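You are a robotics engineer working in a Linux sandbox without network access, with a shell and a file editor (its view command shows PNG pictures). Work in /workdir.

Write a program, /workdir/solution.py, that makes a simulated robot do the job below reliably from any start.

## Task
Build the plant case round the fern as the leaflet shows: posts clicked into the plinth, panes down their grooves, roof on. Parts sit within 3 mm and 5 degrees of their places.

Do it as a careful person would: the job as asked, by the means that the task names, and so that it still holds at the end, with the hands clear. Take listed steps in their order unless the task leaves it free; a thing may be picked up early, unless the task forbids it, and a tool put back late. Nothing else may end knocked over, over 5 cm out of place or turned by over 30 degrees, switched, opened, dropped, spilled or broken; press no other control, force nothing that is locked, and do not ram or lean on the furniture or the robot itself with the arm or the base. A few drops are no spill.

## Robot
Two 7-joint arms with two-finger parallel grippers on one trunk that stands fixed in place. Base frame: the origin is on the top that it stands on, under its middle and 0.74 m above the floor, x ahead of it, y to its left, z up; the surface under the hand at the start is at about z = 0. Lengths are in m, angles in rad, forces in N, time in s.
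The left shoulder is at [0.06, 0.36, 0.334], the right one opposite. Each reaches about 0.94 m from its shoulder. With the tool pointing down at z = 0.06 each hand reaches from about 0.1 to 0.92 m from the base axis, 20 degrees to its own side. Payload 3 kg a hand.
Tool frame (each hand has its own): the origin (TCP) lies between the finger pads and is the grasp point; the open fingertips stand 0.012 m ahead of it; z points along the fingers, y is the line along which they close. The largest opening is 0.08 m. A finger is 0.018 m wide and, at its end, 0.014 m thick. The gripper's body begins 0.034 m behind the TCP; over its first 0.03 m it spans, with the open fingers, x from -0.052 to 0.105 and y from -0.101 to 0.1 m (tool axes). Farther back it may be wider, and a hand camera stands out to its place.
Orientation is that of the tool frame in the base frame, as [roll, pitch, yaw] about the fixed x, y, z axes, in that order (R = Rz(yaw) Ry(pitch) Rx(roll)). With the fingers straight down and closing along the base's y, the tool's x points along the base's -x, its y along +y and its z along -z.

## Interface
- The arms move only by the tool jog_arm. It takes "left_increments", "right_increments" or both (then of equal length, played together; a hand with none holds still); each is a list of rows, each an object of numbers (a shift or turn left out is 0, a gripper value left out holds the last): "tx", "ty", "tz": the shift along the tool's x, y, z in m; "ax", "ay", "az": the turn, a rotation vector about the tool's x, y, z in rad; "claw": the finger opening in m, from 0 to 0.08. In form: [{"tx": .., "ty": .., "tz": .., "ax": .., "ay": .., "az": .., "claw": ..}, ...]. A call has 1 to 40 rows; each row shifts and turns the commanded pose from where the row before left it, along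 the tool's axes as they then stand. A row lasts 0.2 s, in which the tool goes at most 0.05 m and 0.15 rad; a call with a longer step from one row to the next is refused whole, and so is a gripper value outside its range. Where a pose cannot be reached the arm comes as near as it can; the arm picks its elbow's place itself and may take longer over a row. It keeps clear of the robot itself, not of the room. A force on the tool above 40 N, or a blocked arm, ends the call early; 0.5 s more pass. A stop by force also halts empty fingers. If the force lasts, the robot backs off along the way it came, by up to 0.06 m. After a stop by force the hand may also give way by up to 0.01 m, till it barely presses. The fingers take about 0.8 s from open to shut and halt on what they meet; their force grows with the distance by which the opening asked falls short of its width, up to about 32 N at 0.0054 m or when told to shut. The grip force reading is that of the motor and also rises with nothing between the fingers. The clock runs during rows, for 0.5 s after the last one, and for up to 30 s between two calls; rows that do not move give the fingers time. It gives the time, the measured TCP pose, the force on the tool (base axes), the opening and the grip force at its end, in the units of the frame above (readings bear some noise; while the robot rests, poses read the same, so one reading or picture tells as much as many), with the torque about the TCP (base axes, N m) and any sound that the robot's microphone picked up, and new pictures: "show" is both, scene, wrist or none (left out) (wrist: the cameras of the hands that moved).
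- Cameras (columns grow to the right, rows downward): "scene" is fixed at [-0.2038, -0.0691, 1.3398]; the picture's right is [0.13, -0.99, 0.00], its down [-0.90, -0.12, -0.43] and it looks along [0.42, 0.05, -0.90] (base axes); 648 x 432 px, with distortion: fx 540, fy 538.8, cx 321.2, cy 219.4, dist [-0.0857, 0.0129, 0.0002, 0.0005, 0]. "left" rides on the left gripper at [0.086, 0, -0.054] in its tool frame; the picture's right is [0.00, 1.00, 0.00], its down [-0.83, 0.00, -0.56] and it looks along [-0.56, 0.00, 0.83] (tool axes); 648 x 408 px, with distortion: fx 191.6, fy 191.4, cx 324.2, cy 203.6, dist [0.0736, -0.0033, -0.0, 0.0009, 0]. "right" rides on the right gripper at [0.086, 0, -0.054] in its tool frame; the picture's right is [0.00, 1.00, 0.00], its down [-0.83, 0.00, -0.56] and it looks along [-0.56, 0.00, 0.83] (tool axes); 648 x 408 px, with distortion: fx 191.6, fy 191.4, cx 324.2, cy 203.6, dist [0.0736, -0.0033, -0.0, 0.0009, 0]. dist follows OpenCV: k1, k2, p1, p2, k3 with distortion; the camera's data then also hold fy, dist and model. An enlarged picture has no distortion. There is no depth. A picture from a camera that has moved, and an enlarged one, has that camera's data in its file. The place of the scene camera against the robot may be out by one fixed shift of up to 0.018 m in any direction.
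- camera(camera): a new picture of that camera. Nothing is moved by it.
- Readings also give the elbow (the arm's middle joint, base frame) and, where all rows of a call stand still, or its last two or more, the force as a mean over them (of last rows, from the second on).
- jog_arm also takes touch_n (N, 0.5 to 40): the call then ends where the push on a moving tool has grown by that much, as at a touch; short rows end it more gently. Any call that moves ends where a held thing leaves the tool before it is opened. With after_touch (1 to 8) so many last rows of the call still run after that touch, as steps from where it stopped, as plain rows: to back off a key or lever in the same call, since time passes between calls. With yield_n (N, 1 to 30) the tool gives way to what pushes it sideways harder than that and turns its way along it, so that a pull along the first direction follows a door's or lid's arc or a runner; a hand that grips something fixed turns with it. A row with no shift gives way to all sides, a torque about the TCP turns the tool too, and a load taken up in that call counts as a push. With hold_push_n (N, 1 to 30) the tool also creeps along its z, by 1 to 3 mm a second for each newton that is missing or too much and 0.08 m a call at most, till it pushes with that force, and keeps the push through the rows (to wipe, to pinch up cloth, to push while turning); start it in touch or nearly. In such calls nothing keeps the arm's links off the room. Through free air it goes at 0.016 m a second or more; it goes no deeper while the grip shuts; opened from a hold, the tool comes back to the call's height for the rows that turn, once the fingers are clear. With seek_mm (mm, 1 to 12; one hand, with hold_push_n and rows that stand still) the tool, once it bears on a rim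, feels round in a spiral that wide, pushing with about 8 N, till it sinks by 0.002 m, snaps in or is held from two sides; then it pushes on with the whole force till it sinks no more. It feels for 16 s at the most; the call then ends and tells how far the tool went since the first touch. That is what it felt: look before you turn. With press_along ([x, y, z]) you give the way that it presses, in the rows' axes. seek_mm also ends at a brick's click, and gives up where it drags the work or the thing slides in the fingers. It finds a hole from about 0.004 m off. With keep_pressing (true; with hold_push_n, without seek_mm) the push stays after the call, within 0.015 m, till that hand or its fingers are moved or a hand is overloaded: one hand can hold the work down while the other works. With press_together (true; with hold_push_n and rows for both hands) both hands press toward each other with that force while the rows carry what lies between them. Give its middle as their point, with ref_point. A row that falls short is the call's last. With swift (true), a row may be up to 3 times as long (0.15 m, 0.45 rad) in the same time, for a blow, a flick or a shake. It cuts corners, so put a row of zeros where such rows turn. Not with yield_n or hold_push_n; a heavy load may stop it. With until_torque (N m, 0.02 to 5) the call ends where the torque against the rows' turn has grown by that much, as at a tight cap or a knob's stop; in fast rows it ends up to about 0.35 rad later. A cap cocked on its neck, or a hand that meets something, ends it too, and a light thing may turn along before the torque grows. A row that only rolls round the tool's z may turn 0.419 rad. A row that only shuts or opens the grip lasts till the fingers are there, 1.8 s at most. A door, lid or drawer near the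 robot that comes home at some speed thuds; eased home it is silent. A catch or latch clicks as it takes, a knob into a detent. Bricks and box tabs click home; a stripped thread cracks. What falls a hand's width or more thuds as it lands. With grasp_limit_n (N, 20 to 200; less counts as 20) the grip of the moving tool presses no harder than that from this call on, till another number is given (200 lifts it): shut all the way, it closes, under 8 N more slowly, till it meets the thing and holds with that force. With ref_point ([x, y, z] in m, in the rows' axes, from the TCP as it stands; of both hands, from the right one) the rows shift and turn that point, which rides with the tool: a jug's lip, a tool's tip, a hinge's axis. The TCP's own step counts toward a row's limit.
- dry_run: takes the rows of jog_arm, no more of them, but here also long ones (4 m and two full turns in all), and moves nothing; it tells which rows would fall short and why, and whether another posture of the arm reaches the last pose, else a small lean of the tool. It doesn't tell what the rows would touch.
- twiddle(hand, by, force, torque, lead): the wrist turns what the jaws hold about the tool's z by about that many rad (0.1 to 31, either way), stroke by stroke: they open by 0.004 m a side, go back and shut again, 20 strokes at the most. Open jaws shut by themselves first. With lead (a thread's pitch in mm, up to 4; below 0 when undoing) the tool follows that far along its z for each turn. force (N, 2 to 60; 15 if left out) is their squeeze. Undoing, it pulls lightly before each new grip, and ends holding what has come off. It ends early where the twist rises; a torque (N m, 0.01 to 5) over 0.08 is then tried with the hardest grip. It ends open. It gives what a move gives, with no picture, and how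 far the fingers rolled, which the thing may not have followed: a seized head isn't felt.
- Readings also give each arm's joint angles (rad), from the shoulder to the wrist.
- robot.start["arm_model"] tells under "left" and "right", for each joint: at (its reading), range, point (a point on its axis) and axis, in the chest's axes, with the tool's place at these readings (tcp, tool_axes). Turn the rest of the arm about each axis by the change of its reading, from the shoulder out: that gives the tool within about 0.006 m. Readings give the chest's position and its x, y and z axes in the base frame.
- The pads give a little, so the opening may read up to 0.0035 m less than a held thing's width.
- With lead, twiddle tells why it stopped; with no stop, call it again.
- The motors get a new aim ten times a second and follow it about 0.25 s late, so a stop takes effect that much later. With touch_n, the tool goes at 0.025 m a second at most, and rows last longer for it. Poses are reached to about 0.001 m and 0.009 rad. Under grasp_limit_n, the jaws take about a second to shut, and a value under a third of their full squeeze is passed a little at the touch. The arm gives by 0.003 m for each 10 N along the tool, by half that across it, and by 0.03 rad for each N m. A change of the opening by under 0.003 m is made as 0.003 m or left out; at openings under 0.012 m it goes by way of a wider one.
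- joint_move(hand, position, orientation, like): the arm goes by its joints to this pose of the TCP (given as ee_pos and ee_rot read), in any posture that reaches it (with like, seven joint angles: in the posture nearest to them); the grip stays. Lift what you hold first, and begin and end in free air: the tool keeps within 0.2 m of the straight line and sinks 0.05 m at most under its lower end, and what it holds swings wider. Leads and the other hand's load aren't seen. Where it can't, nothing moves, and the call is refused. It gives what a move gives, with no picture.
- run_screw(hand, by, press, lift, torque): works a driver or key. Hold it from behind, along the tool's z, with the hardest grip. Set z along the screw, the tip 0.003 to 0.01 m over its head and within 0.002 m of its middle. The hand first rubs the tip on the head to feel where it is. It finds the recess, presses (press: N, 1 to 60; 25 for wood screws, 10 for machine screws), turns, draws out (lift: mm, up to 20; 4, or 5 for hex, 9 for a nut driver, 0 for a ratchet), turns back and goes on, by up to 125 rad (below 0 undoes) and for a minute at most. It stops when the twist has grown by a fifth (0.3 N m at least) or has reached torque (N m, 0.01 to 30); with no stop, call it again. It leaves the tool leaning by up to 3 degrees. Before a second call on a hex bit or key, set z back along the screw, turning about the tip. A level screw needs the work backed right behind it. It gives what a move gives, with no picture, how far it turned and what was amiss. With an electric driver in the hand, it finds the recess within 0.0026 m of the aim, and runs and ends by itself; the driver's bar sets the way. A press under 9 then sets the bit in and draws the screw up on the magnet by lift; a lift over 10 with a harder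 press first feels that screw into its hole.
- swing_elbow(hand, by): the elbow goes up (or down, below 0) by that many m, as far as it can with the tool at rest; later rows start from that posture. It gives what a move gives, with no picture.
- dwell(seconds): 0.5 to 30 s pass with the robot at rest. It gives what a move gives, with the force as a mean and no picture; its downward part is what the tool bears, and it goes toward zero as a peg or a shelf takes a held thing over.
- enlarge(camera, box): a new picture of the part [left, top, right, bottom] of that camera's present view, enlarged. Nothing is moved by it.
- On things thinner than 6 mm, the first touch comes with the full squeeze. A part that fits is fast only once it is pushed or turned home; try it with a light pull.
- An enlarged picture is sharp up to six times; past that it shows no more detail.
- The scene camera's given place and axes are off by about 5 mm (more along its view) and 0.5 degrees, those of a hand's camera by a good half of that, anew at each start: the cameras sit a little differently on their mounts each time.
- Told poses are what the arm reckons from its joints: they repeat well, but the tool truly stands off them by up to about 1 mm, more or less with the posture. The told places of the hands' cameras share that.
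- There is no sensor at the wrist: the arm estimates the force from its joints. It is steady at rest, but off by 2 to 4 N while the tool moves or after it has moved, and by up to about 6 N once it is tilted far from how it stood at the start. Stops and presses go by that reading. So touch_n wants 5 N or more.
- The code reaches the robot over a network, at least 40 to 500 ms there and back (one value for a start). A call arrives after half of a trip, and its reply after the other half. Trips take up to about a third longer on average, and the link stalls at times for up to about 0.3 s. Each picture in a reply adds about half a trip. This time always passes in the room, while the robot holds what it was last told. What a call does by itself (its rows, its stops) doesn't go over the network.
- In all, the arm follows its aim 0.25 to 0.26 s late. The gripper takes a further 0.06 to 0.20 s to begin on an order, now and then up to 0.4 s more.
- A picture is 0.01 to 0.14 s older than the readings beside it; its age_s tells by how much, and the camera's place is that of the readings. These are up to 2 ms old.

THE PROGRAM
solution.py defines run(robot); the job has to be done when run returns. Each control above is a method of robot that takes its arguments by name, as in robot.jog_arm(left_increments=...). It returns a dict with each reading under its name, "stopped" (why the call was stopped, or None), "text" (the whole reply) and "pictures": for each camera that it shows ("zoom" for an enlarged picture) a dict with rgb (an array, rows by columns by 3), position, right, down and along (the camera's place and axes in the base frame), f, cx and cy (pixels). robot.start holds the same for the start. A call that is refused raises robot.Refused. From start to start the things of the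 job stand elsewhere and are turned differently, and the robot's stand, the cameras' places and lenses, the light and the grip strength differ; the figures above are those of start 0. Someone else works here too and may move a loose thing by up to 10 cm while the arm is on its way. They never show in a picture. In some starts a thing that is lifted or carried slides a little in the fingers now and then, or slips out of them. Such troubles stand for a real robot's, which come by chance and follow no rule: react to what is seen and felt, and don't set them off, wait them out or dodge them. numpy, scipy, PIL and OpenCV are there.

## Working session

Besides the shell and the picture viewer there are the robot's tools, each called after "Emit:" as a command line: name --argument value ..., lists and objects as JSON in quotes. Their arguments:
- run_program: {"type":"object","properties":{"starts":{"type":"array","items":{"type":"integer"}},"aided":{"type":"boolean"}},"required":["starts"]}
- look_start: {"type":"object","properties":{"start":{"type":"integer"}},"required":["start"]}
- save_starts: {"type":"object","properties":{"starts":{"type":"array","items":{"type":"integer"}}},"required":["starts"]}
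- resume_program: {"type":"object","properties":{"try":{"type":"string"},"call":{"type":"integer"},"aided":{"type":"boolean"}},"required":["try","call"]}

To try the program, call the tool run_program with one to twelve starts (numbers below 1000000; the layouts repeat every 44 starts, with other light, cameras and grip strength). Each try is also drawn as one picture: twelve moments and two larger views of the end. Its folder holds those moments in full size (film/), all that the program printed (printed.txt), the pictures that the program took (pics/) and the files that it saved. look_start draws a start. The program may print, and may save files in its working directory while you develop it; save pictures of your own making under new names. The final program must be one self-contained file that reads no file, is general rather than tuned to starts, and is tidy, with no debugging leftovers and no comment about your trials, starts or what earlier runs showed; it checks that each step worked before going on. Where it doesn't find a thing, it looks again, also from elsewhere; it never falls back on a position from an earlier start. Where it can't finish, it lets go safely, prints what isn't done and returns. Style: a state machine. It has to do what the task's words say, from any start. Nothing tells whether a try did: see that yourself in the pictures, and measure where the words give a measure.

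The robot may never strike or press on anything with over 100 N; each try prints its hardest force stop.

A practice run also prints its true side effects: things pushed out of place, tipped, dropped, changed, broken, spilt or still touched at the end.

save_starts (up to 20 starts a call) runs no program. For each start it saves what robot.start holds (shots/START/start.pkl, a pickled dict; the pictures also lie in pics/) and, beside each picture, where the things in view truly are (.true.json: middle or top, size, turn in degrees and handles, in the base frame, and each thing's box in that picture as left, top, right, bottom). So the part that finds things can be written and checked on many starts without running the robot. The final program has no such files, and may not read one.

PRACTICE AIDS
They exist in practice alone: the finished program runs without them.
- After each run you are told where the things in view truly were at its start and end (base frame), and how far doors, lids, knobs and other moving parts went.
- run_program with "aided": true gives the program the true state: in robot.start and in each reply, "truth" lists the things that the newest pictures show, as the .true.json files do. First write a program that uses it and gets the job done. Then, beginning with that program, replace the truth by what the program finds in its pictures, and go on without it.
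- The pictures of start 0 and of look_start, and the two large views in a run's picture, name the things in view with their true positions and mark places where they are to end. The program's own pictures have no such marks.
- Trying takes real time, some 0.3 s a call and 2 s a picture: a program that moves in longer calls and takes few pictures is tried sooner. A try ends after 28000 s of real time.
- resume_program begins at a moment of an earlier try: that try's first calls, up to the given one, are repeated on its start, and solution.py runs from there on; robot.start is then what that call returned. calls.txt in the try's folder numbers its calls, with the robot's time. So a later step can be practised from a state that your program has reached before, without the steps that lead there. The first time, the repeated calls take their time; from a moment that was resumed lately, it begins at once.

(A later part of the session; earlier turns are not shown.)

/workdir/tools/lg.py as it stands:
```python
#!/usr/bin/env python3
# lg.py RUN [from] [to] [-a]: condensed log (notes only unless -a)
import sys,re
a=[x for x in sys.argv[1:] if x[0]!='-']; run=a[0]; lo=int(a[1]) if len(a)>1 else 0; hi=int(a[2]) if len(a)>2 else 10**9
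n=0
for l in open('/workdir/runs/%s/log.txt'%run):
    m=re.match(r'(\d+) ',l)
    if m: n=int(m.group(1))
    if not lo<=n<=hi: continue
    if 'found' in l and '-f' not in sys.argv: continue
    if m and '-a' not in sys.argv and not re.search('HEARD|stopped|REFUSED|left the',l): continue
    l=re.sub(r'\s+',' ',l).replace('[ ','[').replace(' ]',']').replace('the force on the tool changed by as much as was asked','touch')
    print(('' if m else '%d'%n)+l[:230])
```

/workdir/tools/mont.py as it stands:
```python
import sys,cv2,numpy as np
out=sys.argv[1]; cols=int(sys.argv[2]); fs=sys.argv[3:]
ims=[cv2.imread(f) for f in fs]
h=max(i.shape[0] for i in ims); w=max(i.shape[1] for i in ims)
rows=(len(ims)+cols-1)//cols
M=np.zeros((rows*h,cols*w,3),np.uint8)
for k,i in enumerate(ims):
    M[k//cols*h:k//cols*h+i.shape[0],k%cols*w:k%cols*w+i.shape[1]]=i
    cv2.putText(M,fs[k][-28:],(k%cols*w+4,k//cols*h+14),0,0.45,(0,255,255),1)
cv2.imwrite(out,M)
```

Emit:
run_program --starts '[37,1,41,16,0,4,24,20,33,28]' --aided true

```text
start 37: the program ran to its end; ended at 403 s after 356 calls; force stops 0; side effects: pc pane0 is still touched; picture: runs/020_start37/film.png
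truly, at the start (base frame, m): slate plinth middle [0.397, 0.018, 0.015], turned 12.0 degrees; potted button fern middle [0.243, -0.222, 0.06], turned 120.0 degrees; long pane middle [0.489, -0.325, 0.075], turned -90.0 degrees; short pane middle [0.324, -0.325, 0.075], turned -90.0 degrees; short pane middle [0.379, -0.325, 0.075], turned -90.0 degrees; long pane middle [0.434, -0.325, 0.075], turned -90.0 degrees; hipped roof middle [0.452, 0.303, 0.047], turned 175.0 degrees; corner post middle [0.263, 0.402, 0.087], turned -91.0 degrees; corner post middle [0.262, 0.332, 0.087], turned -91.0 degrees; corner post middle [0.26, 0.262, 0.087], turned -91.0 degrees; corner post middle [0.259, 0.192, 0.087], turned -91.0 degrees; case leaflet middle [0.641, -0.006, 0.133], turned -90.0 degrees; potted snake plant middle [0.652, 0.535, 0.289], turned 90.0 degrees; right case parts board middle [0.37, -0.325, 0.019], turned -90.0 degrees; left case parts board middle [0.366, 0.295, 0.014], turned -91.0 degrees; yellow cloth middle [0.447, 0.598, 0.025], its own corners [[0.515, 0.663, 0.001], [0.461, 0.578, 0.001], [0.366, 0.466, 0.001], [0.409, 0.691, 0.004]], 25% lying open
truly, at the end (base frame, m): slate plinth middle [0.397, 0.018, 0.015], turned 12.0 degrees; potted button fern middle [0.397, 0.018, 0.073], turned 131.0 degrees; long pane middle [0.376, 0.073, 0.236], turned 12.0 degrees; short pane middle [0.324, -0.325, 0.075], turned -90.0 degrees; short pane middle [0.379, -0.325, 0.075], turned -90.0 degrees; long pane middle [0.434, -0.325, 0.075], turned -90.0 degrees; hipped roof middle [0.452, 0.303, 0.047], turned 175.0 degrees; corner post middle [0.331, -0.057, 0.082], turned -78.0 degrees; corner post middle [0.306, 0.06, 0.082], turned -78.0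 degrees; corner post middle [0.463, 0.093, 0.082], turned -75.0 degrees; corner post middle [0.487, -0.024, 0.082], turned 12.0 degrees; case leaflet middle [0.641, -0.006, 0.133], turned -90.0 degrees; left case parts board middle [0.366, 0.295, 0.014], turned -91.0 degrees
lower: the long pane does not go in
lower: the long pane does not go in
lower: the long pane does not go in
not done: long pane, long pane, short pane, short pane, roof
t 402.9 calls 356 cpu 67

start 1: the program ran to its end; ended at 485 s after 343 calls; force stops 0; side effects: pc pane1 is still touched; picture: runs/020_start1/film.png
truly, at the start (base frame, m): slate plinth middle [0.385, -0.036, 0.015], turned 32.0 degrees; potted button fern middle [0.14, -0.202, 0.027], turned -103.0 degrees; long pane middle [0.489, -0.325, 0.075], turned -90.0 degrees; short pane middle [0.324, -0.325, 0.075], turned -90.0 degrees; short pane middle [0.379, -0.325, 0.075], turned -90.0 degrees; long pane middle [0.434, -0.325, 0.075], turned -90.0 degrees; hipped roof middle [0.407, 0.324, 0.047], turned -18.0 degrees; corner post middle [0.258, 0.394, 0.087], turned -95.0 degrees; corner post middle [0.252, 0.324, 0.087], turned -95.0 degrees; corner post middle [0.247, 0.254, 0.087], turned -95.0 degrees; corner post middle [0.241, 0.184, 0.087], turned -95.0 degrees; case leaflet middle [0.64, -0.02, 0.133], turned -90.0 degrees; right case parts board middle [0.37, -0.325, 0.019], turned -90.0 degrees; potted snake plant middle [0.652, 0.535, 0.289], turned 90.0 degrees; left case parts board middle [0.354, 0.281, 0.014], turned -95.0 degrees
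truly, at the end (base frame, m): slate plinth middle [0.386, -0.036, 0.015], turned 33.0 degrees; potted button fern middle [0.386, -0.037, 0.073], turned 29.0 degrees; long pane middle [0.353, 0.013, 0.088], turned 33.0 degrees; short pane middle [0.449, 0.009, 0.241], turned -58.0 degrees; short pane middle [0.378, -0.325, 0.075], turned -90.0 degrees; long pane middle [0.418, -0.088, 0.088], turned 33.0 degrees; hipped roof middle [0.407, 0.324, 0.047], turned -18.0 degrees; corner post middle [0.35, -0.13, 0.082], turned -147.0 degrees; corner post middle [0.286, -0.029, 0.082], turned -57.0 degrees; corner post middle [0.485, -0.044, 0.082], turned -147.0 degrees; corner post middle [0.421, 0.057, 0.082], turned -147.0 degrees; case leaflet middle [0.64, -0.02, 0.133], turned -90.0 degrees; left case parts board middle [0.354, 0.281, 0.014], turned -95.0 degrees
lower: the short pane does not go in
lower: the short pane does not go in
lower: the short pane does not go in
not done: short pane, short pane, roof
t 485.4 calls 343 cpu 86

start 41: the program ran to its end; ended at 482 s after 363 calls; force stops 0; side effects: pc pane2 is still touched; picture: runs/020_start41/film.png
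truly, at the start (base frame, m): slate plinth middle [0.383, -0.048, 0.015], turned 163.0 degrees; potted button fern middle [0.224, -0.339, 0.06], turned 113.0 degrees; long pane middle [0.488, -0.375, 0.075], turned -90.0 degrees; short pane middle [0.323, -0.375, 0.075], turned -90.0 degrees; short pane middle [0.378, -0.375, 0.075], turned -90.0 degrees; long pane middle [0.433, -0.375, 0.075], turned -90.0 degrees; hipped roof middle [0.438, 0.291, 0.047], turned -75.0 degrees; corner post middle [0.254, 0.356, 0.087], turned -92.0 degrees; corner post middle [0.252, 0.286, 0.087], turned -92.0 degrees; corner post middle [0.249, 0.216, 0.087], turned -92.0 degrees; corner post middle [0.247, 0.146, 0.087], turned -92.0 degrees; case leaflet middle [0.64, -0.07, 0.133], turned -90.0 degrees; potted snake plant middle [0.653, 0.485, 0.289], turned 90.0 degrees; right case parts board middle [0.37, -0.375, 0.019], turned -90.0 degrees; left case parts board middle [0.355, 0.247, 0.014], turned -92.0 degrees
truly, at the end (base frame, m): slate plinth middle [0.383, -0.048, 0.015], turned 163.0 degrees; potted button fern middle [0.383, -0.049, 0.073], turned 125.0 degrees; long pane middle [0.401, 0.009, 0.088], turned -17.0 degrees; short pane middle [0.459, -0.072, 0.088], turned -107.0 degrees; short pane middle [0.301, -0.026, 0.24], turned -107.0 degrees; long pane middle [0.366, -0.106, 0.088], turned -17.0 degrees; hipped roof middle [0.438, 0.291, 0.047], turned -75.0 degrees; corner post middle [0.289, -0.082, 0.082], turned -107.0 degrees; corner post middle [0.324, 0.033, 0.082], turned 163.0 degrees; corner post middle [0.477, -0.015, 0.082], turned 163.0 degrees; corner post middle [0.442, -0.129, 0.082], turned -17.0 degrees; case leaflet middle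 [0.64, -0.07, 0.133], turned -90.0 degrees; left case parts board middle [0.355, 0.247, 0.014], turned -92.0 degrees
lower: the short pane does not go in
lower: the short pane does not go in
lower: the short pane does not go in
not done: short pane, roof
t 481.7 calls 363 cpu 73

start 16: the program ran to its end; ended at 471 s after 325 calls; force stops 0; side effects: none; picture: runs/020_start16/film.png
truly, at the start (base frame, m): slate plinth middle [0.313, -0.048, 0.015], turned -4.0 degrees; potted button fern middle [0.29, -0.155, 0.037], turned 2.0 degrees; long pane middle [0.488, -0.375, 0.075], turned -90.0 degrees; short pane middle [0.323, -0.375, 0.075], turned -90.0 degrees; short pane middle [0.378, -0.375, 0.075], turned -90.0 degrees; long pane middle [0.433, -0.375, 0.075], turned -90.0 degrees; hipped roof middle [0.367, 0.233, 0.047], turned -178.0 degrees; corner post middle [0.237, 0.347, 0.087], turned -86.0 degrees; corner post middle [0.242, 0.277, 0.087], turned -86.0 degrees; corner post middle [0.247, 0.208, 0.087], turned -86.0 degrees; corner post middle [0.251, 0.138, 0.087], turned -86.0 degrees; potted snake plant middle [0.653, 0.485, 0.289], turned 90.0 degrees; case leaflet middle [0.64, -0.07, 0.133], turned -90.0 degrees; right case parts board middle [0.37, -0.375, 0.019], turned -90.0 degrees
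truly, at the end (base frame, m): slate plinth middle [0.313, -0.049, 0.015], turned -4.0 degrees; potted button fern middle [0.314, -0.049, 0.073], turned 99.0 degrees; long pane middle [0.318, 0.012, 0.088], turned -4.0 degrees; short pane middle [0.393, -0.054, 0.088], turned -94.0 degrees; short pane middle [0.234, -0.044, 0.088], turned -94.0 degrees; long pane middle [0.308, -0.109, 0.088], turned -4.0 degrees; hipped roof middle [0.312, -0.048, 0.188], turned 176.0 degrees; corner post middle [0.229, -0.103, 0.082], turned -94.0 degrees; corner post middle [0.237, 0.017, 0.082], turned 176.0 degrees; corner post middle [0.397, 0.006, 0.082], turned 176.0 degrees; corner post middle [0.389, -0.114, 0.082], turned -3.0 degrees
the case is built
t 470.6 calls 325 cpu 61

start 0: the program ran to its end; ended at 130 s after 64 calls; force stops 0; side effects: none; picture: runs/020_start0/film.png
truly, at the start (base frame, m): slate plinth middle [0.354, -0.064, 0.015], turned -98.0 degrees; potted button fern middle [0.302, -0.24, 0.06], turned -35.0 degrees; long pane middle [0.489, -0.375, 0.075], turned -90.0 degrees; short pane middle [0.324, -0.375, 0.075], turned -90.0 degrees; short pane middle [0.379, -0.375, 0.075], turned -90.0 degrees; long pane middle [0.434, -0.375, 0.075], turned -90.0 degrees; hipped roof middle [0.471, 0.279, 0.047], turned -99.0 degrees; corner post middle [0.247, 0.35, 0.087], turned -93.0 degrees; corner post middle [0.243, 0.28, 0.087], turned -93.0 degrees; corner post middle [0.239, 0.21, 0.087], turned -93.0 degrees; corner post middle [0.235, 0.14, 0.087], turned -93.0 degrees; case leaflet middle [0.64, -0.07, 0.133], turned -90.0 degrees; potted snake plant middle [0.652, 0.485, 0.289], turned 90.0 degrees;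 right case parts board middle [0.37, -0.375, 0.019], turned -90.0 degrees; left case parts board middle [0.346, 0.239, 0.014], turned -93.0 degrees; yellow cloth middle [0.447, 0.548, 0.025], its own corners [[0.515, 0.613, 0.001], [0.461, 0.528, 0.001], [0.366, 0.416, 0.001], [0.409, 0.641, 0.004]], 25% lying open
truly, at the end (base frame, m): slate plinth middle [0.354, -0.064, 0.015], turned -98.0 degrees; potted button fern middle [0.302, -0.24, 0.06], turned -35.0 degrees; long pane middle [0.489, -0.375, 0.075], turned -90.0 degrees; short pane middle [0.324, -0.375, 0.075], turned -90.0 degrees; short pane middle [0.379, -0.375, 0.075], turned -90.0 degrees; long pane middle [0.434, -0.375, 0.075], turned -90.0 degrees; hipped roof middle [0.471, 0.279, 0.047], turned -99.0 degrees; corner post middle [0.247, 0.35, 0.087], turned -93.0 degrees; corner post middle [0.243, 0.28, 0.087], turned -93.0 degrees; corner post middle [0.239, 0.21, 0.087], turned -93.0 degrees; corner post middle [0.235, 0.14, 0.087], turned -93.0 degrees
approach: the left arm has no free way
approach: the left arm has no free way
approach: the left arm has no free way
not done: fern, post, post, post, post, long pane, long pane, short pane, short pane, roof
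t 129.8 calls 64 cpu 33

start 4: the program ran to its end; ended at 140 s after 81 calls; force stops 1, the hardest at 101 N; side effects: pc plant is still touched; picture: runs/020_start4/film.png
truly, at the start (base frame, m): slate plinth middle [0.361, 0.068, 0.015], turned -86.0 degrees; potted button fern middle [0.214, -0.196, 0.06], turned 16.0 degrees; long pane middle [0.489, -0.225, 0.075], turned -90.0 degrees; short pane middle [0.324, -0.225, 0.075], turned -90.0 degrees; short pane middle [0.379, -0.225, 0.075], turned -90.0 degrees; long pane middle [0.434, -0.225, 0.075], turned -90.0 degrees; hipped roof middle [0.396, 0.32, 0.047], turned -97.0 degrees; corner post middle [0.257, 0.505, 0.087], turned -89.0 degrees; corner post middle [0.258, 0.435, 0.087], turned -89.0 degrees; corner post middle [0.259, 0.365, 0.087], turned -89.0 degrees; corner post middle [0.26, 0.295, 0.087], turned -89.0 degrees; case leaflet middle [0.64, 0.08, 0.133], turned -90.0 degrees; potted snake plant middle [0.652, 0.635, 0.289], turned 90.0 degrees; left case parts board middle [0.363, 0.402, 0.014], turned -89.0 degrees; yellow cloth middle [0.447, 0.698, 0.025], its own corners [[0.515, 0.763, 0.001], [0.461, 0.678, 0.001], [0.366, 0.566, 0.001], [0.409, 0.791, 0.004]], 25% lying open; right case parts board middle [0.37, -0.225, 0.019], turned -90.0 degrees
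truly, at the end (base frame, m): slate plinth middle [0.361, 0.068, 0.015], turned -86.0 degrees; potted button fern middle [0.172, -0.301, 0.06], turned 30.0 degrees; long pane middle [0.431, -0.259, 0.074], turned -72.0 degrees; short pane middle [0.281, -0.332, 0.074], turned -72.0 degrees; short pane middle [0.334, -0.299, 0.074], turned -72.0 degrees; long pane middle [0.385, -0.277, 0.074], turned -72.0 degrees; hipped roof middle [0.396, 0.32, 0.047], turned -97.0 degrees; corner post middle [0.257, 0.505, 0.087], turned -89.0 degrees; corner post middle [0.258, 0.435, 0.087], turned -89.0 degrees; corner post middle [0.259, 0.365, 0.087], turned -89.0 degrees; corner post middle [0.26, 0.295, 0.087], turned -89.0 degrees; right case parts board middle [0.32, -0.296, 0.019], turned -72.0 degrees
take: the fingers did not close on the fern
approach: the right arm was stopped on its way
take: the fingers did not close on the fern
not done: fern, post, post, post, post, long pane, long pane, short pane, short pane, roof
t 139.9 calls 81 cpu 29

start 24: the program ran to its end; ended at 266 s after 185 calls; force stops 0; side effects: none; picture: runs/020_start24/film.png
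truly, at the start (base frame, m): slate plinth middle [0.367, -0.039, 0.015], turned -86.0 degrees; potted button fern middle [0.066, -0.172, 0.051], turned -71.0 degrees; long pane middle [0.439, -0.325, 0.075], turned -90.0 degrees; short pane middle [0.274, -0.325, 0.075], turned -90.0 degrees; short pane middle [0.329, -0.325, 0.075], turned -90.0 degrees; long pane middle [0.384, -0.325, 0.075], turned -90.0 degrees; hipped roof middle [0.424, 0.323, 0.047], turned 146.0 degrees; corner post middle [0.215, 0.39, 0.087], turned -90.0 degrees; corner post middle [0.215, 0.32, 0.087], turned -90.0 degrees; corner post middle [0.215, 0.25, 0.087], turned -90.0 degrees; corner post middle [0.215, 0.18, 0.087], turned -90.0 degrees; potted snake plant middle [0.602, 0.535, 0.289], turned 90.0 degrees; case leaflet middle [0.59, -0.02, 0.133], turned -90.0 degrees; right case parts board middle [0.32, -0.325, 0.019], turned -90.0 degrees; left case parts board middle [0.32, 0.285, 0.014], turned -90.0 degrees; yellow cloth middle [0.397, 0.598, 0.025], its own corners [[0.465, 0.663, 0.001], [0.411, 0.578, 0.001], [0.316, 0.466, 0.001], [0.359, 0.691, 0.004]], 25% lying open
truly, at the end (base frame, m): slate plinth middle [0.367, -0.039, 0.015], turned -86.0 degrees; potted button fern middle [0.367, -0.039, 0.073], turned -52.0 degrees; long pane middle [0.439, -0.325, 0.075], turned -90.0 degrees; short pane middle [0.274, -0.325, 0.075], turned -90.0 degrees; short pane middle [0.329, -0.325, 0.075], turned -90.0 degrees; long pane middle [0.384, -0.325, 0.075], turned -90.0 degrees; hipped roof middle [0.424, 0.324, 0.047], turned 147.0 degrees; corner post middle [0.313, -0.123, 0.082], turned -86.0 degrees; corner post middle [0.302, 0.037, 0.082], turned 3.0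 degrees; corner post middle [0.418, 0.204, 0.018], turned -170.0 degrees; corner post middle [0.422, 0.045, 0.082], turned -86.0 degrees; right case parts board middle [0.32, -0.325, 0.019], turned -90.0 degrees; case leaflet middle [0.59, -0.02, 0.133], turned -90.0 degrees
carry_over: the right arm was stopped on its way
sight: the hand met something before the post
approach: no post is to be seen
not done: post, long pane, long pane, short pane, short pane, roof
t 265.9 calls 185 cpu 41

start 20: the program ran to its end; ended at 499 s after 375 calls; force stops 0; side effects: pc pane3 is still touched; pressed on window wall with the arm or base; picture: runs/020_start20/film.png
truly, at the start (base frame, m): slate plinth middle [0.298, -0.08, 0.015], turned 31.0 degrees; long pane middle [0.489, -0.375, 0.075], turned -90.0 degrees; short pane middle [0.324, -0.375, 0.075], turned -90.0 degrees; short pane middle [0.379, -0.375, 0.075], turned -90.0 degrees; long pane middle [0.434, -0.375, 0.075], turned -90.0 degrees; hipped roof middle [0.473, 0.273, 0.047], turned -169.0 degrees; corner post middle [0.243, 0.358, 0.087], turned -88.0 degrees; corner post middle [0.245, 0.288, 0.087], turned -88.0 degrees; corner post middle [0.247, 0.218, 0.087], turned -88.0 degrees; corner post middle [0.249, 0.148, 0.087], turned -88.0 degrees; case leaflet middle [0.64, -0.07, 0.133], turned -90.0 degrees; right case parts board middle [0.37, -0.375, 0.019], turned -90.0 degrees; left case parts board middle [0.351, 0.256, 0.014], turned -88.0 degrees; potted snake plant middle [0.652, 0.485, 0.289], turned 90.0 degrees
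truly, at the end (base frame, m): slate plinth middle [0.298, -0.079, 0.015], turned 30.0 degrees; potted button fern middle [0.305, -0.155, 0.049], turned 47.0 degrees; long pane middle [0.267, -0.027, 0.088], turned 30.0 degrees; short pane middle [0.324, -0.375, 0.075], turned -90.0 degrees; short pane middle [0.379, -0.375, 0.075], turned -90.0 degrees; long pane middle [0.439, -0.36, 0.759], turned -180.0 degrees; hipped roof middle [0.473, 0.273, 0.047], turned -169.0 degrees; corner post middle [0.259, -0.171, 0.082], turned -150.0 degrees; corner post middle [0.199, -0.068, 0.082], turned 31.0 degrees; corner post middle [0.337, 0.013, 0.082], turned -149.0 degrees; corner post middle [0.397, -0.091, 0.082], turned -60.0 degrees; left case parts board middle [0.351, 0.256, 0.014], turned -88.0 degrees; case leaflet middle [0.64, -0.07, 0.133], turned -90.0 degrees
lower: the long pane does not go in
carry_over: the long pane cannot be brought to a seat
carry_over: the long pane cannot be brought to a seat
not done: long pane, short pane, short pane, roof
t 498.5 calls 375 cpu 72

start 33: the program ran to its end; ended at 535 s after 334 calls; force stops 0; side effects: none; picture: runs/020_start33/film.png
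truly, at the start (base frame, m): slate plinth middle [0.323, -0.084, 0.015], turned 65.0 degrees; potted button fern middle [0.128, -0.126, 0.027], turned -82.0 degrees; long pane middle [0.489, -0.375, 0.075], turned -90.0 degrees; short pane middle [0.324, -0.375, 0.075], turned -90.0 degrees; short pane middle [0.379, -0.375, 0.075], turned -90.0 degrees; long pane middle [0.434, -0.375, 0.075], turned -90.0 degrees; hipped roof middle [0.39, 0.239, 0.047], turned 47.0 degrees; corner post middle [0.246, 0.342, 0.087], turned -89.0 degrees; corner post middle [0.247, 0.272, 0.087], turned -89.0 degrees; corner post middle [0.249, 0.202, 0.087], turned -89.0 degrees; corner post middle [0.251, 0.132, 0.087], turned -89.0 degrees; case leaflet middle [0.646, -0.082, 0.133], turned -91.0 degrees; potted snake plant middle [0.652, 0.485, 0.289], turned 90.0 degrees; right case parts board middle [0.37, -0.375, 0.019], turned -90.0 degrees; left case parts board middle [0.353, 0.239, 0.014], turned -89.0 degrees
truly, at the end (base frame, m): slate plinth middle [0.322, -0.085, 0.015], turned 65.0 degrees; potted button fern middle [0.322, -0.085, 0.073], turned -53.0 degrees; long pane middle [0.268, -0.059, 0.088], turned -115.0 degrees; short pane middle [0.289, -0.157, 0.088], turned -25.0 degrees; short pane middle [0.356, -0.013, 0.088], turned -25.0 degrees; long pane middle [0.377, -0.11, 0.088], turned -115.0 degrees; hipped roof middle [0.322, -0.085, 0.188], turned 65.0 degrees; corner post middle [0.234, -0.132, 0.082], turned -25.0 degrees; corner post middle [0.301, 0.013, 0.082], turned 155.0 degrees; corner post middle [0.41, -0.038, 0.082], turned -115.0 degrees; corner post middle [0.343, -0.183, 0.082], turned -25.0 degrees
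take: the hand met something at the fern
take: the hand met something at the fern
the case is built
t 534.7 calls 334 cpu 123

start 28: the program ran to its end; ended at 407 s after 339 calls; force stops 0; side effects: pc pane0 is still touched; picture: runs/020_start28/film.png
truly, at the start (base frame, m): slate plinth middle [0.381, 0.049, 0.015], turned -168.0 degrees; long pane middle [0.488, -0.275, 0.075], turned -90.0 degrees; short pane middle [0.323, -0.275, 0.075], turned -90.0 degrees; short pane middle [0.378, -0.275, 0.075], turned -90.0 degrees; long pane middle [0.433, -0.275, 0.075], turned -90.0 degrees; hipped roof middle [0.428, 0.259, 0.047], turned 180.0 degrees; corner post middle [0.265, 0.44, 0.087], turned -90.0 degrees; corner post middle [0.265, 0.37, 0.087], turned -90.0 degrees; corner post middle [0.265, 0.3, 0.087], turned -90.0 degrees; corner post middle [0.265, 0.23, 0.087], turned -90.0 degrees; case leaflet middle [0.645, 0.02, 0.133], turned -90.0 degrees; left case parts board middle [0.37, 0.335, 0.014], turned -90.0 degrees; potted snake plant middle [0.653, 0.585, 0.289], turned 90.0 degrees; right case parts board middle [0.37, -0.275, 0.019], turned -90.0 degrees
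truly, at the end (base frame, m): slate plinth middle [0.381, 0.05, 0.015], turned -168.0 degrees; potted button fern middle [0.382, 0.05, 0.073], turned 129.0 degrees; long pane middle [0.366, 0.11, 0.24], turned -168.0 degrees; short pane middle [0.323, -0.275, 0.075], turned -90.0 degrees; short pane middle [0.378, -0.275, 0.075], turned -90.0 degrees; long pane middle [0.433, -0.275, 0.075], turned -90.0 degrees; hipped roof middle [0.428, 0.259, 0.047], turned 180.0 degrees; corner post middle [0.315, -0.025, 0.082], turned -78.0 degrees; corner post middle [0.291, 0.092, 0.082], turned -78.0 degrees; corner post middle [0.472, 0.007, 0.082], turned -168.0 degrees; corner post middle [0.447, 0.125, 0.082], turned -169.0 degrees; case leaflet middle [0.645, 0.02, 0.133], turned -90.0 degrees; left case parts board middle [0.37, 0.335, 0.014], turned -90.0 degrees
lower: the long pane does not go in
lower: the long pane does not go in
lower: the long pane does not go in
not done: long pane, long pane, short pane, short pane, roof
t 406.9 calls 339 cpu 64
```

```bash
cd /workdir
python3 tools/lg.py 020_start4 28 81 -a | cut -c1-250
```

```text
28 survey jog left t 48.9 [0.3599, 0.0685, 0.1499] [3.138, 0.002, 2.096] F [0.5, -1.1, 1.7] o 0.0799 {'e': '0.3 0.0 -0.1'} 
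29 survey enlarge {'camera': 'left', 'box': [129, 0, 553, 267]} 
30 survey jog left t 52.9 [0.3599, 0.0687, 0.1496] [-3.14, 0.002, -2.267] F [1.3, 0.8, 2.2] o 0.0799 {'e': '0.3 0.2 -0.4'} 
31 survey enlarge {'camera': 'left', 'box': [105, 0, 531, 268]} 
31 # calibrated left <case [361.1 68.1 0.2] rot [-0. 0.02 93.87] sup 0.68/122> [0.7 -1.1 3.2] rot [-0.28 0.15 0.06] 
31 truth slate plinth [0.361, 0.068, 0.015] yaw -86.0 tilt 0 mine-true [0.1 0.1 0.2] yaw 93.9 tilt 0.0 
31 # plan fern left 2.9593 [0. 0. 42.] rot [180. -65. 180.] 
32 approach joi left t 62.2 [0.3021, -0.0304, 0.0666] [3.004, -0.503, -2.363] F [1.5, 1.7, 2.7] o 0.0799 {'e': '-0.3 0.5 0.1'} 
33 approach joi left t 63.9 [0.258, -0.156, 0.0717] [-3.138, -1.133, -2.358] F [0.1, 1.2, 1.6] o 0.0799 {'e': '0.5 0.5 0.3'} 
34 approach jog left t 64.9 [0.258, -0.1559, 0.0716] [-3.136, -1.133, -2.359] F [0.6, 1.0, 1.4] o 0.074 {'e': '0.5 0.6 0.2'} 
35 sight enlarge {'camera': 'left', 'box': [178, 99, 463, 278]} 
35 # sight <fern [213.5 -196.8 9.5] rot [0. -0.06 45.] sup 0.76/0> 
35 truth potted button fern [0.214, -0.196, 0.06] yaw 16.0 tilt 0 mine-true [-0.5 -0.8 0.] yaw 45.0 tilt 0.1 
36 sight jog left t 66.2 [0.2538, -0.1579, 0.0773] [3.14, -1.135, -2.347] F [5.5, 1.0, 1.5] o 0.074 {'touch_n': 10, 'e': '1.9 0.5 0.3'} 
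37 sight enlarge {'camera': 'left', 'box': [181, 98, 466, 277]} 
37 # sight <fern [212. -197.9 9.7] rot [0.02 -0.04 45.] sup 0.73/0> 
37 truth potted button fern [0.212, -0.197, 0.06] yaw 16.0 tilt 0 mine-true [-0.1 -0.9 0.2] yaw 45.0 tilt 0.0 
38 sight jog left t 67.2 [0.2526, -0.1587, 0.0776] [-3.141, -1.134, -2.346] F [5.1, 1.7, 2.4] o 0.074 {'touch_n': 10, 'e': '2.2 0.8 0.5'} 
39 take jog left t 70.2 [0.2131, -0.1971, 0.0519] [-3.128, -1.133, -2.36] F [2.4, 3.4, 4.6] o 0.074 {'touch_n': 8, 'e': '1.1 0.8 0.2'} 
40 take jog left t 71.6 [0.213, -0.197, 0.052] [-3.14, -1.133, -2.351] F [2.7, 3.1, 4.2] o 0.0 {'e': '1.0 0.9 0.3'} 
40!! take: the fingers did not close on the fern 
41 recover jog left t 73.0 [0.2131, -0.1971, 0.0519] [-3.14, -1.133, -2.351] F [3.2, 2.7, 3.6] o 0.0744 {'e': '1.1 0.8 0.2'} 
42 recover jog left t 74.6 [0.2118, -0.197, 0.1517] [3.136, -1.131, -2.353] F [1.6, -0.2, 0.8] o 0.0744 {'e': '-0.2 0.9 -0.0'} 
43 survey joi left t 76.3 [0.3595, -0.1055, 0.2107] [-2.768, -0.801, -2.779] F [0.5, -0.3, 1.3] o 0.0744 {'e': '0.3 0.9 0.0'} 
44 survey joi left t 77.9 [0.4456, 0.0244, 0.3345] [-2.747, -0.456, -2.852] F [1.2, 0.1, 1.7] o 0.0744 {'e': '0.2 0.3 0.7'} 
45 survey joi left t 80.3 [0.328, 0.3233, 0.3308] [-3.14, -0.382, -3.14] F [2.0, -0.5, 0.4] o 0.0744 {'e': '0.0 -0.5 0.2'} 
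46 survey camera {'camera': 'left'} 
47 survey joi left t 83.1 [0.4374, 0.264, 0.3632] [-3.138, -0.661, -3.141] F [2.7, -1.3, 1.4] o 0.0744 {'e': '-0.1 0.4 0.3'} 
48 survey camera {'camera': 'left'} 
49 survey joi left t 85.4 [0.3377, 0.051, 0.3501] [-3.141, -0.26, -3.138] F [1.7, 0.4, 1.2] o 0.0744 {'e': '0.8 0.3 0.2'} 
50 survey camera {'camera': 'left'} 
51 survey joi left t 87.4 [0.3916, 0.3616, 0.7931] [3.138, 0.642, 3.142] F [0.2, -0.6, 1.4] o 0.0744 {'e': '-0.8 1.2 0.8'} 
52 survey joi right t 89.4 [0.3687, -0.3145, 0.343] [3.14, -0.382, 3.138] F [0.5, 1.0, 0.2] o 0.0799 {'e': '-0.2 0.7 -0.0'} 
53 survey camera {'camera': 'right'} 
54 survey joi right t 92.0 [0.4708, -0.2591, 0.3525] [3.14, -0.663, -3.138] F [0.1, 0.4, -1.0] o 0.0799 {'e': '-0.5 -0.2 -0.2'} 
55 survey camera {'camera': 'right'} 
56 survey joi right t 93.6 [0.3421, -0.0584, 0.3363] [-3.138, -0.267, -3.14] F [1.3, 0.3, -0.9] o 0.0799 {'e': '-1.2 -0.4 0.1'} 
57 survey camera {'camera': 'right'} 
57 # plan fern right 2.6545 [0. 0. 42.] rot [180. -65. 180.] 
58 approach joi right t 102.3 [0.3187, -0.1912, 0.1447] [-3.072, -0.801, 3.116] F [0.1, 0.6, 0.4] o 0.0799 {'e': '81.3 69.8 73.3'} stopped (right hand): the force on the tool passed its limit at 101 N (the readings are from after 
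58!! approach: the right arm was stopped on its way 
59 recover jog right t 103.1 [0.3192, -0.1903, 0.1455] [-3.07, -0.801, 3.116] F [0.0, 0.4, 0.5] o 0.0799 {'e': '0.5 0.9 0.8'} 
60 recover jog right t 105.4 [0.3196, -0.19, 0.2456] [-3.07, -0.801, 3.114] F [-0.6, -0.1, -1.9] o 0.0799 {'e': '0.9 1.2 0.9'} 
61 survey joi right t 108.2 [0.3929, -0.3591, 0.7921] [-3.14, 0.644, -3.136] F [1.1, -1.5, 0.5] o 0.0799 {'e': '0.3 0.6 -0.2'} 
62 survey joi left t 110.3 [0.3391, 0.3614, 0.3485] [-3.138, -0.382, 3.14] F [2.2, -0.6, 0.2] o 0.0744 {'e': '-0.1 0.2 -0.2'} 
63 survey camera {'camera': 'left'} 
64 survey joi left t 113.0 [0.4511, 0.2554, 0.3564] [-3.138, -0.665, 3.138] F [2.3, 0.2, 0.0] o 0.0744 {'e': '-0.4 -0.3 -0.0'} 
65 survey camera {'camera': 'left'} 
66 survey joi left t 114.6 [0.3351, 0.0468, 0.3377] [-3.14, -0.263, 3.14] F [1.7, -0.9, 1.1] o 0.0744 {'e': '-0.6 -0.2 -0.1'} 
67 survey camera {'camera': 'left'} 
68 survey joi left t 117.3 [0.3924, 0.3599, 0.7919] [3.142, 0.637, 3.138] F [0.0, -1.0, 1.6] o 0.0744 {'e': '0.0 -0.5 -0.4'} 
69 survey joi right t 120.2 [0.3633, -0.352, 0.3434] [3.142, -0.382, 3.142] F [0.7, 1.1, -0.7] o 0.0799 {'e': '-0.1 -0.2 0.9'} 
70 survey camera {'camera': 'right'} 
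71 survey joi right t 121.9 [0.4352, -0.2228, 0.366] [3.14, -0.661, 3.141] F [-1.2, -0.1, -0.1] o 0.0799 {'e': '0.2 0.6 0.3'} 
72 survey camera {'camera': 'right'} 
73 survey joi right t 123.6 [0.3142, -0.0297, 0.3317] [-3.138, -0.262, 3.141] F [0.7, -2.0, -0.8] o 0.0799 {'e': '-0.2 0.2 0.5'} 
74 survey camera {'camera': 'right'} 
74 # plan fern right 2.7971 [0. 0. 42.] rot [180. -65. 180.] 
75 approach joi right t 132.3 [0.2004, -0.045, 0.1531] [-3.042, -0.733, -2.173] F [0.7, -0.7, 1.2] o 0.0799 {'e': '-0.3 0.4 -0.3'} 
76 approach joi right t 133.4 [0.2068, -0.2117, 0.071] [-3.138, -1.136, -2.099] F [0.6, 0.4, 2.5] o 0.0799 {'e': '-0.4 -0.8 -0.4'} 
77 approach jog right t 134.4 [0.2071, -0.2113, 0.0717] [-3.136, -1.135, -2.099] F [-0.3, 0.0, 2.1] o 0.074 {'e': '-0.1 -0.4 0.3'} 
78 sight enlarge {'camera': 'right', 'box': [183, 107, 461, 282]} 
78 # sight <fern [178.4 -260. 8.1] rot [0.49 -0.09 60.] sup 0.68/0> 
78 truth potted button fern [0.179, -0.261, 0.06] yaw 26.0 tilt 0 mine-true [-0.3 0.7 -1.4] yaw 60.0 tilt 0.5 
79 sight jog right t 135.6 [0.2061, -0.2132, 0.0757] [3.129, -1.131, -2.082] F [-0.1, 0.6, 1.3] o 0.074 {'touch_n': 10, 'e': '0.1 0.1 0.1'} 
80 take jog right t 138.5 [0.1796, -0.2595, 0.0514] [3.14, -1.133, -2.084] F [3.0, 2.9, 2.6] o 0.074 {'touch_n': 8, 'e': '1.0 0.8 1.3'} 
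81 take jog right t 139.9 [0.1805, -0.2587, 0.0506] [3.121, -1.135, -2.07] F [5.9, 4.1, 4.8] o 0.0 {'e': '1.9 1.6 0.5'} 
81!! take: the fingers did not close on the fern 
81!! not done: fern, post, post, post, post, long pane, long pane, short pane, short pane, roof 
81!! t 139.9 calls 81 cpu 29 
```

```bash
cd /workdir && for s in 4 0 24 20; do echo == $s; grep found runs/020_start$s/log.txt | cut -c1-110 | sed -n 11,20p; done; python3 tools/mont.py view/m1.png 3 $(ls runs/020_start4/pics/* | grep png | head -6)
```

```text
== 4
  # found roof 0.7426 [396. 321.   9.] rot [ 0.  0. 84.]
  # found long pane 0.7837 [ 432. -222.    9.] rot [ 0.  0. 90.]
  # found long pane 0.7650 [ 486. -222.    9.] rot [ 0.  0. 90.]
  # found short pane 0.7005 [258. 471.   9.] rot [ 0.  0. 90.]
  # found short pane 0.5678 [252. 408.   9.] rot [ 0.  0. 95.]
  # found post 0.7533 [261. 294.  12.] rot [0. 0. 0.]
  # found post 0.3859 [174. 585.  12.] rot [0. 0. 0.]
  # found post 0.3767 [588. 540.  12.] rot [0. 0. 0.]
  # found post 0.3720 [135. 585.  12.] rot [0. 0. 0.]
  # found fern 0.6965 [ 219. -195.    4.] rot [0. 0. 0.]
== 0
  # found roof 0.8599 [474. 282.   9.] rot [ 0.  0. 80.]
  # found long pane 0.8074 [ 489. -372.    9.] rot [ 0.  0. 90.]
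  # found long pane 0.7769 [ 435. -375.    9.] rot [ 0.  0. 90.]
  # found short pane 0.7987 [ 378. -372.    9.] rot [ 0.  0. 90.]
  # found short pane 0.7655 [ 324. -375.    9.] rot [ 0.  0. 90.]
  # found post 0.8892 [243. 213.  12.] rot [0. 0. 0.]
  # found post 0.8471 [249. 348.  12.] rot [0. 0. 0.]
  # found post 0.8399 [237. 138.  12.] rot [0. 0. 0.]
  # found post 0.7681 [246. 285.  12.] rot [0. 0. 0.]
  # found fern 0.6068 [ 306. -240.    4.] rot [0. 0. 0.]
== 24
  # found roof 0.8753 [426. 321.   9.] rot [  0.   0. 148.]
  # found long pane 0.7215 [ 384. -324.    9.] rot [ 0.  0. 90.]
  # found long pane 0.6796 [ 438. -324.    9.] rot [ 0.  0. 90.]
  # found short pane 0.6536 [ 330. -324.    9.] rot [ 0.  0. 90.]
  # found short pane 0.6127 [ 273. -327.    9.] rot [ 0.  0. 90.]
  # found post 0.9123 [213. 384.  12.] rot [0. 0. 0.]
  # found post 0.9060 [219. 180.  12.] rot [0. 0. 0.]
  # found post 0.8716 [216. 321.  12.] rot [0. 0. 0.]
  # found post 0.8634 [219. 252.  12.] rot [0. 0. 0.]
  # found fern 0.7096 [  75. -168.    4.] rot [0. 0. 0.]
== 20
  # found roof 0.8522 [477. 270.   9.] rot [0. 0. 8.]
  # found long pane 0.7367 [ 486. -375.    9.] rot [ 0.  0. 90.]
  # found long pane 0.7011 [ 435. -378.    9.] rot [ 0.  0. 90.]
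  # found short pane 0.8272 [ 378. -375.    9.] rot [ 0.  0. 90.]
  # found short pane 0.7731 [ 324. -375.    9.] rot [ 0.  0. 90.]
  # found post 0.9113 [243. 354.  12.] rot [0. 0. 0.]
  # found post 0.8867 [249. 219.  12.] rot [0. 0. 0.]
  # found post 0.8123 [240. 288.  12.] rot [0. 0. 0.]
  # found post 0.7723 [252. 147.  12.] rot [0. 0. 0.]
  # found fern 0.6826 [ 228. -279.    4.] rot [0. 0. 0.]
```

View /workdir/view/m1.png

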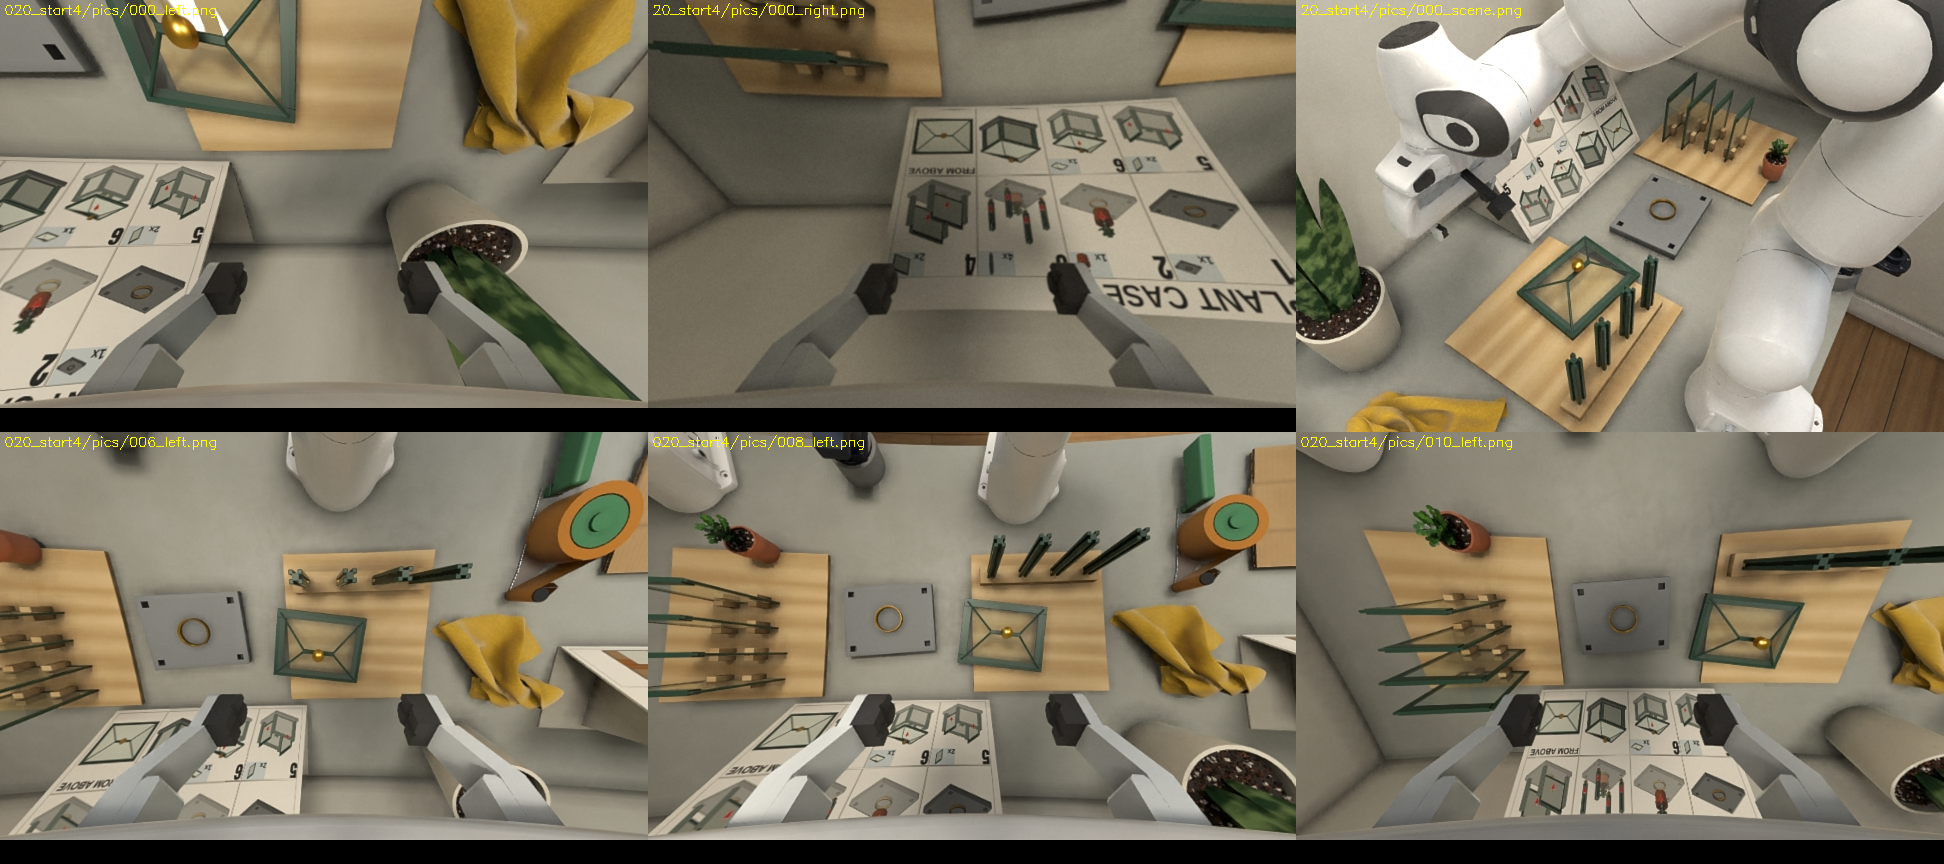

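```bash
cd /workdir && python3 tools/lg.py 020_start37 155 184 -a | grep -v "truth slate\|enlarge" | cut -c1-215
```

```text
155 line_up jog right t 224.5 [0.3049, 0.0595, 0.1645] [-3.133, -0.433, -2.93] F [-1.0, -0.1, 1.8] o 0.018 {'e': '-0.1 -0.6 -0.1'} 
157 # both <case [396.3 16.2 -0.2] rot [-0.14 0.07 11.88] sup 0.48/63> <post held [-57.8 -0.6 124.5] rot [-179.56 24.44 -179.21] sup 0.47/41> 
157 truth corner post [0.305, 0.06, 0.105] yaw -78.0 tilt 0 mine-true [0.8 -1.5 -2.7] yaw 11.6 tilt 0.5 
158 line_up jog right t 226.3 [0.3048, 0.0597, 0.1644] [-3.133, -0.424, -2.93] F [-1.7, 0.2, 1.0] o 0.018 {'e': '0.6 0.3 -0.6'} 
159 line_up jog right t 227.0 [0.3048, 0.0595, 0.1644] [-3.133, -0.424, -2.93] F [-1.8, 0.1, 0.9] o 0.018 {'e': '0.9 -0.2 -0.6'} 
160 lower jog right t 229.2 [0.3041, 0.0598, 0.1433] [-3.133, -0.424, -2.93] F [0.3, -0.5, 2.6] o 0.018 {'touch_n': 6, 'e': '0.2 0.1 3.7'} stopped in row 7 (right hand): touch 
160 # lowered -0.0007 
161 click jog right t 230.8 [0.3053, 0.0602, 0.1421] [-3.136, -0.424, -2.927] F [1.9, 0.5, 1.2] o 0.018 {'touch_n': 18, 'e': '1.4 0.5 14.8'} stopped in row 5 (right hand): touch HEARD snap 
162 release jog right t 232.0 [0.3037, 0.0599, 0.1421] [-3.136, -0.424, -2.927] F [0.8, -0.5, 1.9] o 0.0399 {'e': '-0.2 0.2 0.0'} 
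163 release jog right t 233.4 [0.3044, 0.0592, 0.2124] [-3.136, -0.424, -2.927] F [-1.5, -0.1, 1.3] o 0.0399 {'e': '0.5 -0.5 0.3'} 
165 # check <case [396.3 15.7 -0.5] rot [-0.11 0.09 11.8] sup 0.42/74> <post [305.6 58.3 6.1] rot [-0.16 0.25 12.02] sup 0.50/55> [-0.1 0.2 -0.4] rot [-0.05 0.16 0.22] 
165 truth corner post [0.306, 0.06, 0.082] yaw -78.0 tilt 0 mine-true [-0.1 -1.4 -0.9] yaw 12.0 tilt 0.3 
165 # plan long pane right 2.1611 [0. 0. 123.] rot [180. 0. 180.] 
166 approach joi right t 236.8 [0.4891, -0.3274, 0.2022] [-3.141, 0.0, 1.572] F [-2.9, 1.5, 0.2] o 0.0399 {'e': '0.1 -0.4 0.2'} 
167 approach jog right t 237.8 [0.4892, -0.3273, 0.2018] [-3.141, -0.002, 1.572] F [-3.4, 1.3, 0.7] o 0.0299 {'e': '0.2 -0.3 -0.2'} 
168 sight jog right t 238.8 [0.4386, -0.3273, 0.2213] [3.138, -0.002, 1.571] F [-0.5, -0.5, -0.1] o 0.0299 {'e': '-0.4 -0.3 -0.7'} 
170 sight jog right t 239.9 [0.489, -0.3276, 0.202] [-3.14, -0.002, 1.571] F [-1.3, 0.0, -0.2] o 0.0299 {'e': '0.0 -0.6 -0.0'} 
171 # sight <long pane [489.3 -326.3 9.4] rot [1.27 -0.11 -90.05] sup 0.56/0> 
171 truth long pane [0.489, -0.325, 0.075] yaw -90.0 tilt 1 mine-true [-1.1 -1.2 -0.1] yaw -90.1 tilt 1.3 
172 sight jog right t 241.2 [0.4867, -0.326, 0.2014] [3.122, 0.003, 1.571] F [-1.3, -0.7, 0.1] o 0.0299 {'touch_n': 10, 'e': '0.1 0.1 -0.9'} 
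173 take jog right t 244.5 [0.4867, -0.3261, 0.1322] [3.122, 0.003, 1.571] F [-1.9, 0.2, -0.2] o 0.0299 {'touch_n': 8, 'e': '0.1 -0.0 -0.1'} 
174 take jog right t 245.7 [0.4868, -0.3261, 0.1323] [3.119, 0.003, 1.57] F [-0.7, 1.1, -0.1] o 0.008 {'e': '0.2 -0.0 -0.0'} 
175 take jog right t 247.1 [0.4866, -0.3264, 0.1828] [3.122, 0.004, 1.571] F [-1.8, -0.1, -0.6] o 0.008 {'e': '0.0 -0.3 0.5'} 
176 carry_over joi right t 249.3 [0.4676, -0.1112, 0.327] [3.049, 0.159, 2.414] F [-2.2, 0.8, 0.0] o 0.008 {'e': '0.4 -1.2 -0.3'} 
177 carry_over joi right t 250.8 [0.3849, 0.0742, 0.3085] [-3.138, -0.004, -2.935] F [0.6, 0.9, -0.9] o 0.008 {'e': '0.7 -0.6 -0.9'} 
179 # both <case [396. 16.4 0.] rot [-0.12 0.03 11.88] sup 0.43/107> <long pane held [-15.1 -1.6 121.8] rot [179.85 6.63 -179.4] sup 0.36/23> 
179 truth long pane [0.383, 0.074, 0.251] yaw 12.0 tilt 0 mine-true [9.4 0.2 0.7] yaw 11.3 tilt 6.4 
180 line_up jog right t 253.4 [0.3901, 0.0779, 0.2945] [3.138, -0.113, -2.929] F [-0.2, 0.5, -0.9] o 0.008 {'e': '-1.0 -0.0 -0.1'} 
181 line_up jog right t 254.2 [0.3902, 0.0778, 0.2945] [3.138, -0.113, -2.929] F [-0.1, 0.6, -1.0] o 0.008 {'e': '-0.8 -0.1 -0.1'} 
183 # both <case [396.2 16.2 0.4] rot [-0.05 -0. 11.83] sup 0.39/97> <long pane held [-20.5 -1.6 120.3] rot [179.84 9.54 -179.86] sup 0.37/25> 
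183 truth long pane [0.382, 0.077, 0.237] yaw 12.0 tilt 7 mine-true [11.7 0.4 1.] yaw 12.0 tilt 3.1 
184 line_up jog right t 256.0 [0.3919, 0.0783, 0.2941] [3.138, -0.167, -2.929] F [-1.8, 0.4, 0.7] o 0.008 {'e': '-0.3 0.4 -0.3'} 
```

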